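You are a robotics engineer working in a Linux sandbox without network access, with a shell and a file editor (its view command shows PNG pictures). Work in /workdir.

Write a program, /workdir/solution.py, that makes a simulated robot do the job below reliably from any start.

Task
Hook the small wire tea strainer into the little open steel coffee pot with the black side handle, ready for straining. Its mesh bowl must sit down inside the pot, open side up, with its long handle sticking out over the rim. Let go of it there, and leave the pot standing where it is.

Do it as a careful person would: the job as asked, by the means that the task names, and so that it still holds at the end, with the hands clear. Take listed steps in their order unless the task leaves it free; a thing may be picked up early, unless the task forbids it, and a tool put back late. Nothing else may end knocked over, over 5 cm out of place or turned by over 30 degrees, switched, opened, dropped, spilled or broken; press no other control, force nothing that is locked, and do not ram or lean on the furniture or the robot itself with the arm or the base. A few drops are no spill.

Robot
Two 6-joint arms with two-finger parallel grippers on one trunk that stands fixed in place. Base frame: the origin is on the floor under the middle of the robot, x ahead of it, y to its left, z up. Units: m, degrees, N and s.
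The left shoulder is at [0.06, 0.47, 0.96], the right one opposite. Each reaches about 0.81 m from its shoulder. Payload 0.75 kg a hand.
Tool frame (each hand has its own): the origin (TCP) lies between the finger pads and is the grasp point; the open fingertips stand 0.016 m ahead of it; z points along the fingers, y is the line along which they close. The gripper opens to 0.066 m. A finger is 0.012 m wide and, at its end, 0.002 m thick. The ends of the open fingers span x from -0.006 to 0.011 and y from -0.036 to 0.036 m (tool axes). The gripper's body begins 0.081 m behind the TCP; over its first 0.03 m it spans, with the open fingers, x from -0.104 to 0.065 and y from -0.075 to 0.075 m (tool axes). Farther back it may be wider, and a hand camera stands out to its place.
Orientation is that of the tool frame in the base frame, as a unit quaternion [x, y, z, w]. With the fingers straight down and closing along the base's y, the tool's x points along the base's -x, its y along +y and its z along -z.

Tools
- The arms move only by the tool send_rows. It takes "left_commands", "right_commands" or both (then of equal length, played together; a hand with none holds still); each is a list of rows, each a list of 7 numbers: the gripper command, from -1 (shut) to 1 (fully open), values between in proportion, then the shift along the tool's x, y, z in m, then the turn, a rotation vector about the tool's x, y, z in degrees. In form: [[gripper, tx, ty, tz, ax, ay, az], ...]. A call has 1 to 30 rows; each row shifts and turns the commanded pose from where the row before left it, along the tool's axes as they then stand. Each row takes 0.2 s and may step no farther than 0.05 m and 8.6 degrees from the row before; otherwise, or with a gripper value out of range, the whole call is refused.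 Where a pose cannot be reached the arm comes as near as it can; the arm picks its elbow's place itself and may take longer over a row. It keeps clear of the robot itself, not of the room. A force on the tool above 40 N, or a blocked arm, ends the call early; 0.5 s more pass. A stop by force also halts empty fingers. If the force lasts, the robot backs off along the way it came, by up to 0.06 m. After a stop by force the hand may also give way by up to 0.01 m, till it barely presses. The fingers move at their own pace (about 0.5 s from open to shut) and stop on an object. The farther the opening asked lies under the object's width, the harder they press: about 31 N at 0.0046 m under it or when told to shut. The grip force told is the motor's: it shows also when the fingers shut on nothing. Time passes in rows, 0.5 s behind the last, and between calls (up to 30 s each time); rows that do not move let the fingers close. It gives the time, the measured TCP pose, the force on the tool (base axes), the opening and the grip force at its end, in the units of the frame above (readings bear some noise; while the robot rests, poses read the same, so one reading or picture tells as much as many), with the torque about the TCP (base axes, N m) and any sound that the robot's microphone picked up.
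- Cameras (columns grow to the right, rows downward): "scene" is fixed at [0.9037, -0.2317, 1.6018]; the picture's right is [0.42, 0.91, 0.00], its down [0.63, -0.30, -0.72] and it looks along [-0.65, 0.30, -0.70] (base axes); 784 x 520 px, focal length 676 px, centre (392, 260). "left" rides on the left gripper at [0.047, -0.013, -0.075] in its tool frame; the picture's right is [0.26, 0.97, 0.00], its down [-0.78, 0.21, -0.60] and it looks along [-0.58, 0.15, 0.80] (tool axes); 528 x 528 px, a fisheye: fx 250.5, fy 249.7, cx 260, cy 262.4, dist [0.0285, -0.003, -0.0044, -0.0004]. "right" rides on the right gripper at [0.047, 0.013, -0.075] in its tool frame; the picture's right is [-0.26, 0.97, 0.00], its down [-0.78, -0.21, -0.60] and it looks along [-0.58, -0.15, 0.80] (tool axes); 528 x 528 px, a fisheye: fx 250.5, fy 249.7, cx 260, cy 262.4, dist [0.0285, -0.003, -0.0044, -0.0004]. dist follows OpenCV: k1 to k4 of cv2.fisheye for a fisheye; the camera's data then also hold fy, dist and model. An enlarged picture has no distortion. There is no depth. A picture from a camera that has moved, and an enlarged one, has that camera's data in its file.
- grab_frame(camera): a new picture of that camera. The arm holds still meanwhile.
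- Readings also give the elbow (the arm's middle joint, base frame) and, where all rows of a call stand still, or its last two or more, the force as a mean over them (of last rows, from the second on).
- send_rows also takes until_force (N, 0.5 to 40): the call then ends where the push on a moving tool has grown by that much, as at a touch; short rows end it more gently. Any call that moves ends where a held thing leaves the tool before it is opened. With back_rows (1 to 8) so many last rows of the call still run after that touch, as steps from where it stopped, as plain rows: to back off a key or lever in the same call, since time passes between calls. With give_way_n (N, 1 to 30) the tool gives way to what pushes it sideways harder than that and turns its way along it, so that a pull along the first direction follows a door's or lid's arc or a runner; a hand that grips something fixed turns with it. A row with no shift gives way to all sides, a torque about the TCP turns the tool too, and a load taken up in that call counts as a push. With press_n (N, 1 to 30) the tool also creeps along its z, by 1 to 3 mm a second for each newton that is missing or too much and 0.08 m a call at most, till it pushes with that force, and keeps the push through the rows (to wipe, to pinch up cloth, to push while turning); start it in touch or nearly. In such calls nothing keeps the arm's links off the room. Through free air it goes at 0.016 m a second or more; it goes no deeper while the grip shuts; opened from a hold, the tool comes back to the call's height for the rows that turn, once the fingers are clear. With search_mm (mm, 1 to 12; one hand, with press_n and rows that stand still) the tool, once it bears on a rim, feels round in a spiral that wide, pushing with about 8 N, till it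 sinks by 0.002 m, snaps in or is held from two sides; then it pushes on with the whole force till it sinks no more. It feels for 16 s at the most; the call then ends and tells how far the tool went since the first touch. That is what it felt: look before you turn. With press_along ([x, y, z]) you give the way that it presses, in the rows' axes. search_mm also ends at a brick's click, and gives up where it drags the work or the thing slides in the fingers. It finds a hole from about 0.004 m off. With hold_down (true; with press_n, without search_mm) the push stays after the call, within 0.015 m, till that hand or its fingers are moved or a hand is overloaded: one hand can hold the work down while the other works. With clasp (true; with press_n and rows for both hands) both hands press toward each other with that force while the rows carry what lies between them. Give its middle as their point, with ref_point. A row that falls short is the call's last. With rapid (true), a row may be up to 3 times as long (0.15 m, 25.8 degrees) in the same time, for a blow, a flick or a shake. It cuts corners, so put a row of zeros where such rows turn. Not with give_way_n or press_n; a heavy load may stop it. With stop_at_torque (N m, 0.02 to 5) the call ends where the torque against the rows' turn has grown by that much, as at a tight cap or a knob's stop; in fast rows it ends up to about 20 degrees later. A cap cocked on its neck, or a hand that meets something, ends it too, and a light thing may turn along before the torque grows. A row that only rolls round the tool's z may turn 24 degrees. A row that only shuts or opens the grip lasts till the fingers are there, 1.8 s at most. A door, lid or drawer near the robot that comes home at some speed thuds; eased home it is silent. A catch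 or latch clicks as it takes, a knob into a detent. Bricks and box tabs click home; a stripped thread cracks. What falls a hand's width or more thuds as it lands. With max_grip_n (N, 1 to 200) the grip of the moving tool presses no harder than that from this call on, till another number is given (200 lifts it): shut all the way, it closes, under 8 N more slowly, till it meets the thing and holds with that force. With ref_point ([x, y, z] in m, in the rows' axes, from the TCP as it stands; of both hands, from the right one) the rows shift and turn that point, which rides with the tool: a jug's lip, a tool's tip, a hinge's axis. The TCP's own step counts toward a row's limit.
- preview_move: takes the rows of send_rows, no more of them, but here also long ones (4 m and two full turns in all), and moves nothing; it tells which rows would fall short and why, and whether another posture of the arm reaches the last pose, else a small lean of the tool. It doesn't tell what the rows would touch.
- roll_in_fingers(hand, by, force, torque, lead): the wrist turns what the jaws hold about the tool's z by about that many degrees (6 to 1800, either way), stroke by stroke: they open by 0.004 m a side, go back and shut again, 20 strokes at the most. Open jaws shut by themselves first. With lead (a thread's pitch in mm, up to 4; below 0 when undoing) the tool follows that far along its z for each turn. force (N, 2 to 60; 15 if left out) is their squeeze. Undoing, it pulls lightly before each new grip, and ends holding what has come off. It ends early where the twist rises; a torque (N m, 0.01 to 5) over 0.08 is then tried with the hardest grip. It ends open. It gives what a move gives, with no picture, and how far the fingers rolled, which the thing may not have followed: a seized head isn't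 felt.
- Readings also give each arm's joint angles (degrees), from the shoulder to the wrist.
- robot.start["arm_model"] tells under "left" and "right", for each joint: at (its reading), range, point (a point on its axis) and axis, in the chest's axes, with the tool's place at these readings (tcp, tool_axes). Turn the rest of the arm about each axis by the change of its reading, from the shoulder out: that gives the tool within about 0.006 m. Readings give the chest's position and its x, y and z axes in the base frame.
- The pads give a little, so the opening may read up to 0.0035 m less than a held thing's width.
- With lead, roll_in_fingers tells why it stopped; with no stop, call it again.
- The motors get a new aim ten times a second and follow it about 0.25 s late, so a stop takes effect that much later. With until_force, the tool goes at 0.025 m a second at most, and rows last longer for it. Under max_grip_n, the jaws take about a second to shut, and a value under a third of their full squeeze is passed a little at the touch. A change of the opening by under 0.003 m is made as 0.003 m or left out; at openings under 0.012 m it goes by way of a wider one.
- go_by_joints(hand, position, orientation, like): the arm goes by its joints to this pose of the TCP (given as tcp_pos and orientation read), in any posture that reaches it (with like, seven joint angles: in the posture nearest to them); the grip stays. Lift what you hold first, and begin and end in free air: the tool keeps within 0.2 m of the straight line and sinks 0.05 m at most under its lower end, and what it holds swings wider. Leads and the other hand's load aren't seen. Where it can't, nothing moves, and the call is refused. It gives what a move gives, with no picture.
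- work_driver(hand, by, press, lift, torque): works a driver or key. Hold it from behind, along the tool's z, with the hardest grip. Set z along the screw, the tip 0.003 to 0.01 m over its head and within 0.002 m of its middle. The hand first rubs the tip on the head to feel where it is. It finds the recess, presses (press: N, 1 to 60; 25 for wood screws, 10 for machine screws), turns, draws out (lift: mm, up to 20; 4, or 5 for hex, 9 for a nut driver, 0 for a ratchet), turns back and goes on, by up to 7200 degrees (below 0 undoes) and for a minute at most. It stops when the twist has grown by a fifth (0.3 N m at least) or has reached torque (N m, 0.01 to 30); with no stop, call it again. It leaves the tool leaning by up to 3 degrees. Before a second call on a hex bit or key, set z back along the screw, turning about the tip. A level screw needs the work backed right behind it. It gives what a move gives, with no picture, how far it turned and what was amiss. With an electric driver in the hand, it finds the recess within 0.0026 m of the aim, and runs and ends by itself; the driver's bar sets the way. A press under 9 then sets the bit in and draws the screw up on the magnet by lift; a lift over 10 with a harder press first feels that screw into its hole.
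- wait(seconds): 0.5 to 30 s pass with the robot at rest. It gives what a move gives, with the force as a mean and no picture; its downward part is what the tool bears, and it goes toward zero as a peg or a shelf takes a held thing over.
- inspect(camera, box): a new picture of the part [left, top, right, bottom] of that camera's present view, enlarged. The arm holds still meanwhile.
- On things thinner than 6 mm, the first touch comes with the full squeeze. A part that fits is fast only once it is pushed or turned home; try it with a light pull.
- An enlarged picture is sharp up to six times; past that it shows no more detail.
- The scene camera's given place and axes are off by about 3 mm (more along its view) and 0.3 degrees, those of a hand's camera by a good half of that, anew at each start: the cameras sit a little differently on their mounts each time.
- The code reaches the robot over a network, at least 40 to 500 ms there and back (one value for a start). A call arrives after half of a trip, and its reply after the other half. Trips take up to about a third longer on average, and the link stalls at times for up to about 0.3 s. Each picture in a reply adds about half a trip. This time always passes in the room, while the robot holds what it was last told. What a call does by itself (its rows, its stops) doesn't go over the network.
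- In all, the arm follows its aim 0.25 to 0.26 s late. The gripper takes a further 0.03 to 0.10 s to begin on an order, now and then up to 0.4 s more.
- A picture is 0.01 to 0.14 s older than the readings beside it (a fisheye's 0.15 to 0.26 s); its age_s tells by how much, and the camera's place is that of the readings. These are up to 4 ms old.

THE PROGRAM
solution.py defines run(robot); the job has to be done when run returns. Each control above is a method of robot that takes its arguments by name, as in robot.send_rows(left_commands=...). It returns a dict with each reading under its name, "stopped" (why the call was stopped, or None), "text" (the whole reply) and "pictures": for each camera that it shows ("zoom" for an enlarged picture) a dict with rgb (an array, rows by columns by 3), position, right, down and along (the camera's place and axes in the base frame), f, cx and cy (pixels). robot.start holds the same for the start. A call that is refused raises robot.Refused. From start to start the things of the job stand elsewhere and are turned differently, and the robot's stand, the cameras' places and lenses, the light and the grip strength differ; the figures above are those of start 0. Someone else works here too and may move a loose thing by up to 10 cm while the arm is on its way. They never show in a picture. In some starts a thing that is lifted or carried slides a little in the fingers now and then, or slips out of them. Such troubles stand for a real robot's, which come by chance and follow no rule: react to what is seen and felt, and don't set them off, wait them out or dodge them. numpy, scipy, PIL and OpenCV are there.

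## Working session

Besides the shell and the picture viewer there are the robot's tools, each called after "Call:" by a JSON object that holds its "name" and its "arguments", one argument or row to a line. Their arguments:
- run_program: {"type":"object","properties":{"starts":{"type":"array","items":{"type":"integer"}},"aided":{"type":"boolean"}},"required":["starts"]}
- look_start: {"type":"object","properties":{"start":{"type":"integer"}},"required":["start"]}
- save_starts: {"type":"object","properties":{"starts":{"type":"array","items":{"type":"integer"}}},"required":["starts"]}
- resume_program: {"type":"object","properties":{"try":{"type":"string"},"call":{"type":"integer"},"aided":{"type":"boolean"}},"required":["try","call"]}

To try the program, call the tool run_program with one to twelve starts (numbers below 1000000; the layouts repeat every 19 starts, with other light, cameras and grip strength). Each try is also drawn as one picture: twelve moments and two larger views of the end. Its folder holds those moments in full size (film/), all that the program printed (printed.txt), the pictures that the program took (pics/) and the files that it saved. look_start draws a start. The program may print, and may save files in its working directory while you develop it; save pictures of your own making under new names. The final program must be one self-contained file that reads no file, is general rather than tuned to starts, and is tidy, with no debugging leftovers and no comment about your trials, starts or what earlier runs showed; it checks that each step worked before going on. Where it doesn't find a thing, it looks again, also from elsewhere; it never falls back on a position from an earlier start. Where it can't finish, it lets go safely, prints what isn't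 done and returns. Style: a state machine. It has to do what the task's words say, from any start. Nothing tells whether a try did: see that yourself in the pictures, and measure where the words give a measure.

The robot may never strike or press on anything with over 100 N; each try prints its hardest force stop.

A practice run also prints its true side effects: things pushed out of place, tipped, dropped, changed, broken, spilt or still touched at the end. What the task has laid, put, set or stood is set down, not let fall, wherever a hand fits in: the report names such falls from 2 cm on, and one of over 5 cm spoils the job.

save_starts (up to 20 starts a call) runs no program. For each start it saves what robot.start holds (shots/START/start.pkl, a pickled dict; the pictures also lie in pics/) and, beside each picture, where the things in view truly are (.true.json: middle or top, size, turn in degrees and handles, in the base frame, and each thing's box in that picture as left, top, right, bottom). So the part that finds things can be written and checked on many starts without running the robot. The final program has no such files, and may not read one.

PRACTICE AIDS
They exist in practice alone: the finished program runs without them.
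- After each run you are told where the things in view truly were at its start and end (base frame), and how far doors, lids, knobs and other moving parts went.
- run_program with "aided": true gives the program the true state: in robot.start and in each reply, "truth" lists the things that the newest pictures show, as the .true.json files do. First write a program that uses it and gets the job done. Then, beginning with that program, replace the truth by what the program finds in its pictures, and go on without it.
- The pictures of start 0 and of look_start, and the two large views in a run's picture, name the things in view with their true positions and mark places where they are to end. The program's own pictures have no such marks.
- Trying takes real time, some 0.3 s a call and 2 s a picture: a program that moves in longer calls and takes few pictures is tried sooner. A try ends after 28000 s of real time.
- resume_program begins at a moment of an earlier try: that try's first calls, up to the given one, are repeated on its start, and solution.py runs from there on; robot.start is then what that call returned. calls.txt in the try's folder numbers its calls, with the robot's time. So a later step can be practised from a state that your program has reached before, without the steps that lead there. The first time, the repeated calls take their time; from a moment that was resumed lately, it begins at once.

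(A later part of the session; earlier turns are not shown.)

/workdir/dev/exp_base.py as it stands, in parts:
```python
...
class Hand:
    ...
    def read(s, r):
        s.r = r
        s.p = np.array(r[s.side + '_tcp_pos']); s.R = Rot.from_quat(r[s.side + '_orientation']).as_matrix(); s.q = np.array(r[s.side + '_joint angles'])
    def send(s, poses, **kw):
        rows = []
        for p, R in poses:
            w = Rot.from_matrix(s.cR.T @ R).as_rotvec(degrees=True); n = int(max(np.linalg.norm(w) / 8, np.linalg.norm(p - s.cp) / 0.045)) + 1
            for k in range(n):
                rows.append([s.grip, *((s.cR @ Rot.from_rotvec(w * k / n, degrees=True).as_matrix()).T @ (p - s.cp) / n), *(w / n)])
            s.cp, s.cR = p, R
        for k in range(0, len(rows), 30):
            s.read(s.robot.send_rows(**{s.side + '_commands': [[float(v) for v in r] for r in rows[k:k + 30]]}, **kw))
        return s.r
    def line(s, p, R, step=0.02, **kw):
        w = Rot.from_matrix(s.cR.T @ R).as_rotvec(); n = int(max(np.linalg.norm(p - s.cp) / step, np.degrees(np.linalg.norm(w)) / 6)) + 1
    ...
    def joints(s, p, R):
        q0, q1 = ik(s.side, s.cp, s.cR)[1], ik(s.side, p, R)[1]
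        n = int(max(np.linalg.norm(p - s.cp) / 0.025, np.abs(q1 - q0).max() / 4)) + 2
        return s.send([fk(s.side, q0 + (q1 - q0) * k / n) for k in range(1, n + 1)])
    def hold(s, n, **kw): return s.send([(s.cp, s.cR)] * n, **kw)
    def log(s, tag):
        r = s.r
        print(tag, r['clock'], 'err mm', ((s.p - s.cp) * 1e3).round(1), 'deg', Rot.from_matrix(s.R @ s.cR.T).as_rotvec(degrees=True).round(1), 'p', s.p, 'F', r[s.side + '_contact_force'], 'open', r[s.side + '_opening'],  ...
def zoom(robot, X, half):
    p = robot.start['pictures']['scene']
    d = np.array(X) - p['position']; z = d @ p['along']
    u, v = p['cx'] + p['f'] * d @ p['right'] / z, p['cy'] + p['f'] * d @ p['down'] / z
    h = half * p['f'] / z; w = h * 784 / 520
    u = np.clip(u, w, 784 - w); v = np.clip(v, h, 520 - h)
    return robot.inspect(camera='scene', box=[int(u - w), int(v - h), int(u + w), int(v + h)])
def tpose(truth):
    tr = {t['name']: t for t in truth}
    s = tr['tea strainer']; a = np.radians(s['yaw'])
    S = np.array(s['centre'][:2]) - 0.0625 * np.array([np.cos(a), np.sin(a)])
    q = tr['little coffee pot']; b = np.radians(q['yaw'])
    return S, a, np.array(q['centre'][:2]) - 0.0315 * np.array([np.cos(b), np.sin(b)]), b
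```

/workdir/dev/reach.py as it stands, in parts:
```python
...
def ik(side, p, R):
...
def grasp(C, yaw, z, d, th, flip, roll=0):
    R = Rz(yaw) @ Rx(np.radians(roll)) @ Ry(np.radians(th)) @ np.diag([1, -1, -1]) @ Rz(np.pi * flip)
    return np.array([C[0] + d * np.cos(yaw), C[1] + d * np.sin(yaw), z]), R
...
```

View /tmp/a.png

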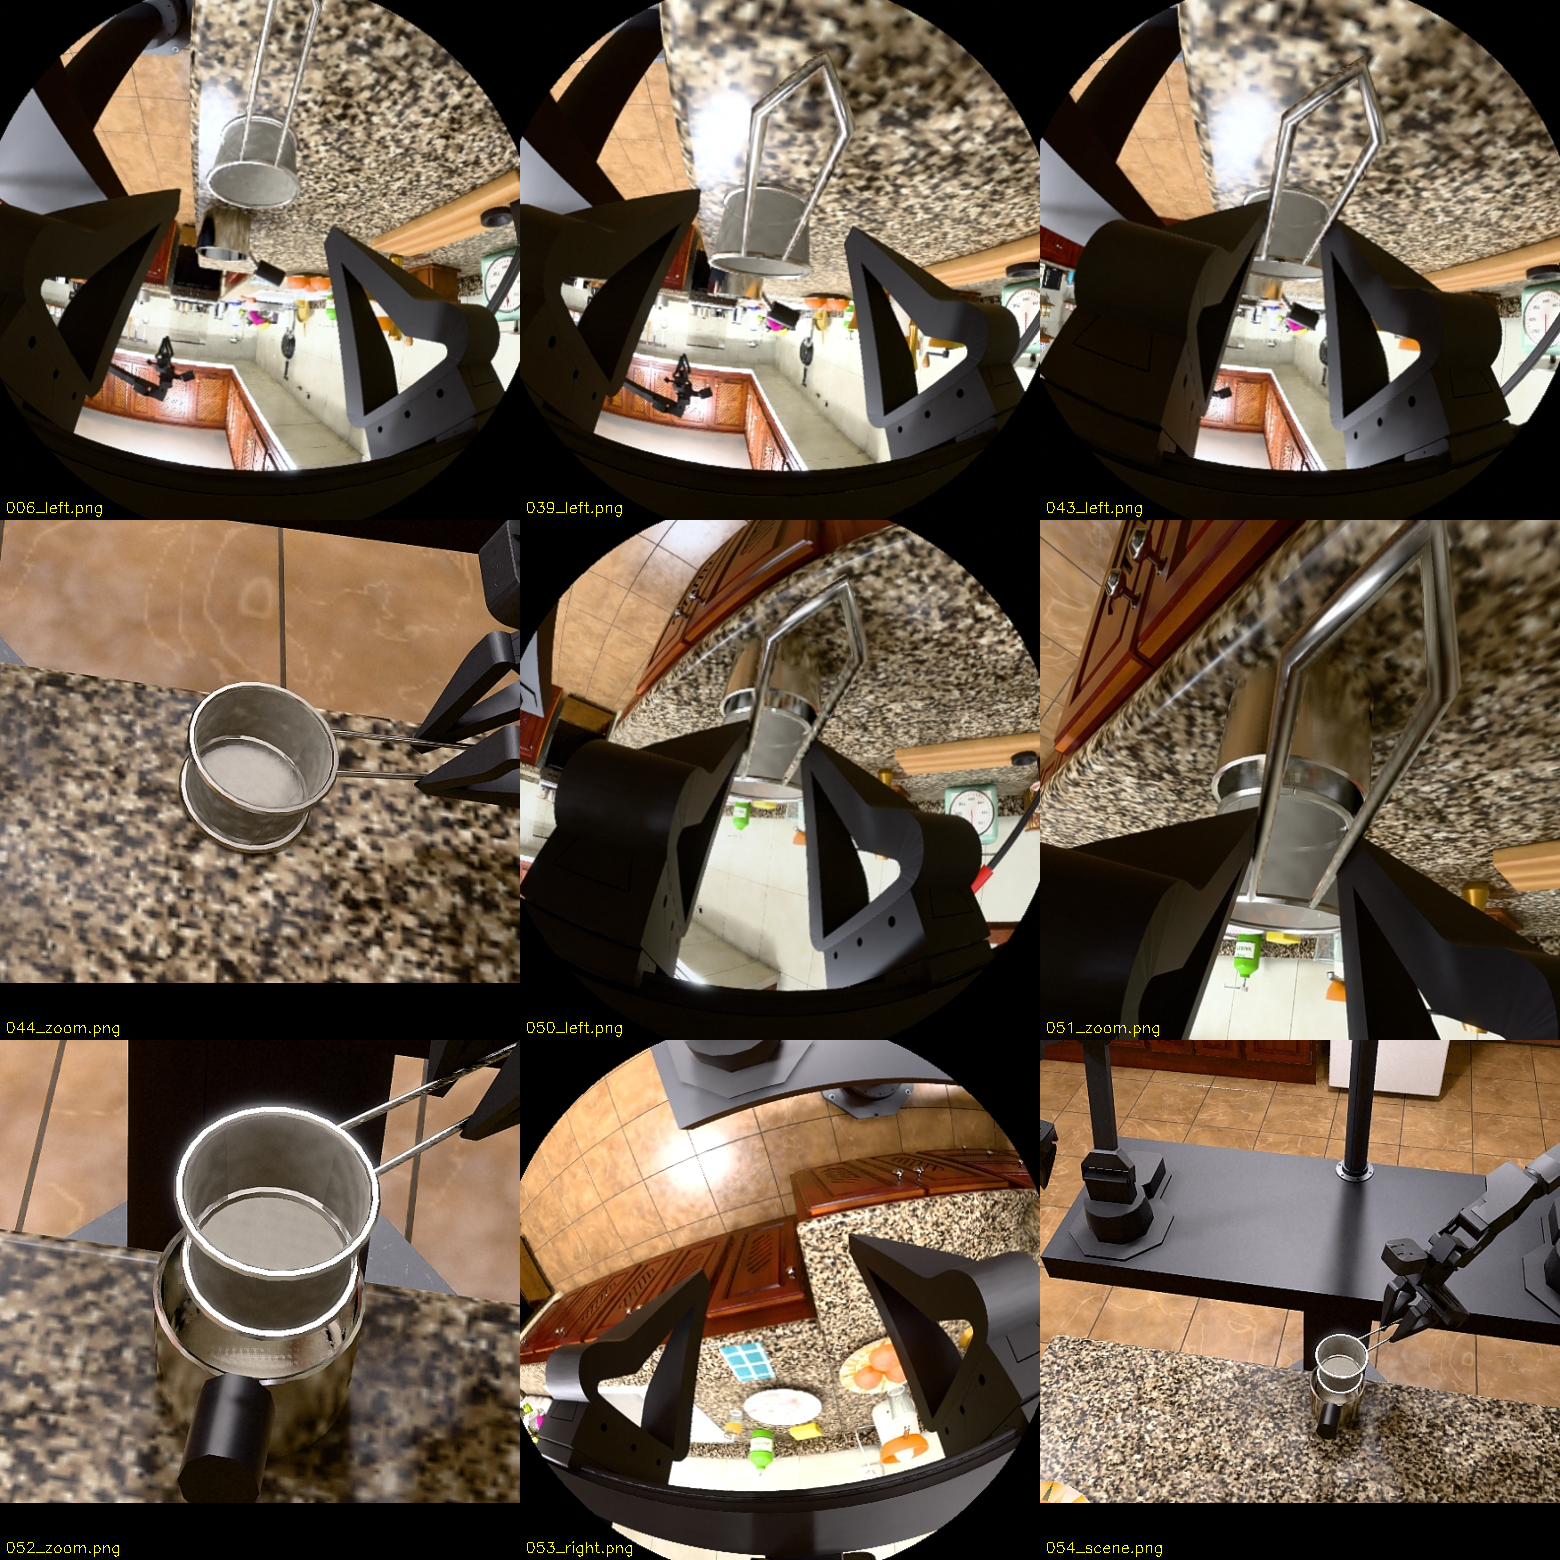

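```bash
cd /workdir; python3 - <<'EOF'
s=open('dev/exp_base.py').read()
s=s.replace("""        return s.r
    def line""","""        with open('joints.txt', 'a') as f:
            qc, qm = ik(s.side, s.cp, s.cR)[1], ik(s.side, s.p, s.R)[1]
            if qc is not None and qm is not None: print(s.r['clock'], *qc.round(3), *qm.round(3), *s.q, file=f)
        return s.r
    def line""")
open('dev/exp_base.py','w').write(s)
EOF
cat > solution.py <<'EOF'
import sys; sys.path.insert(0, '/workdir/dev')
from exp_base import *
def run(robot):
    S, a, P, b = tpose(robot.start['truth'])
    h = Hand(robot, 'left')
    def st(r):
        t = {t['name']: t for t in r.get('truth', [])}
        s = t.get('tea strainer'); print('   truth', s and (s['centre'], s['yaw'], s['tilt'], s['foot_top_z']), t.get('little coffee pot', {}).get('centre'))
        return r['truth']
    th, d = 38, 0.11
    p, R = grasp(S, a, 0.931, d, th, 0)
    h.joints(p + [0, 0, 0.07], R); h.log('pre')
    robot.inspect(camera='left', box=[110, 0, 410, 300])
    S, a, P, b = tpose(st(robot.grab_frame(camera='scene')))
    p, R = grasp(S, a, 0.931, d, th, 0)
    h.line(p + [0, 0, 0.05], R); h.line(p, R, 0.01); h.log('at')
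    robot.inspect(camera='left', box=[110, 30, 410, 330])
    h.grip = -1; h.hold(5); h.log('shut')
    h.line(p + [0, 0, 0.11], R, 0.01); h.log('up'); print(h.r['text'][-200:] if h.r['stopped'] else '')
    st(robot.grab_frame(camera='scene'))
    y0 = np.arctan2(0.47 - P[1], 0.06 - P[0])
    y = y0 if np.cos(y0 - b) < 0.7 else b + np.sign(np.sin(y0 - b)) * 0.8
    p, R = grasp(P, y, 0.931 + 0.11, d, th, 0)
    h.line(p, R); h.log('over')
    if h.r['left_opening'] < 0.01 or h.r['stopped']:
        print(h.r['text']); st(robot.grab_frame(camera='scene')); return
    for k in range(3):
        top = h.cp.copy()
        h.line(top - [0, 0, 0.035], R, 0.007); h.log('hover')
        S, a, P, b = tpose(st(zoom(robot, [*P, 0.96], 0.09))); robot.inspect(camera='left', box=[150, 80, 370, 300])
        print('   off', ((S - P) * 1e3).round(1))
        if np.linalg.norm(S - P) < 0.002 or k == 2: break
        h.line(top + [*(P - S), 0], R)
    z = [t for t in robot.grab_frame(camera='scene')['truth'] if t['name'] == 'tea strainer'][0]['centre'][2] + 0.025
    for k in range(3):
        h.line(h.cp - [0, 0, (z - 0.949) / 3], R, 0.004); h.log('down')
        st(zoom(robot, [*P, 0.95], 0.09)); robot.inspect(camera='left', box=[150, 80, 370, 300])
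    h.grip = 0.3; h.hold(5); h.log('open'); print(h.r['text'][-200:])
    st(zoom(robot, [*P, 0.95], 0.12)); robot.inspect(camera='left', box=[110, 30, 410, 330])
    h.line(h.cp - 0.08 * R[:, 2], R, 0.01); h.log('away')
    st(zoom(robot, [*P, 0.95], 0.12)); robot.inspect(camera='left', box=[110, 30, 410, 330])
EOF
```

```text
(no output)
```

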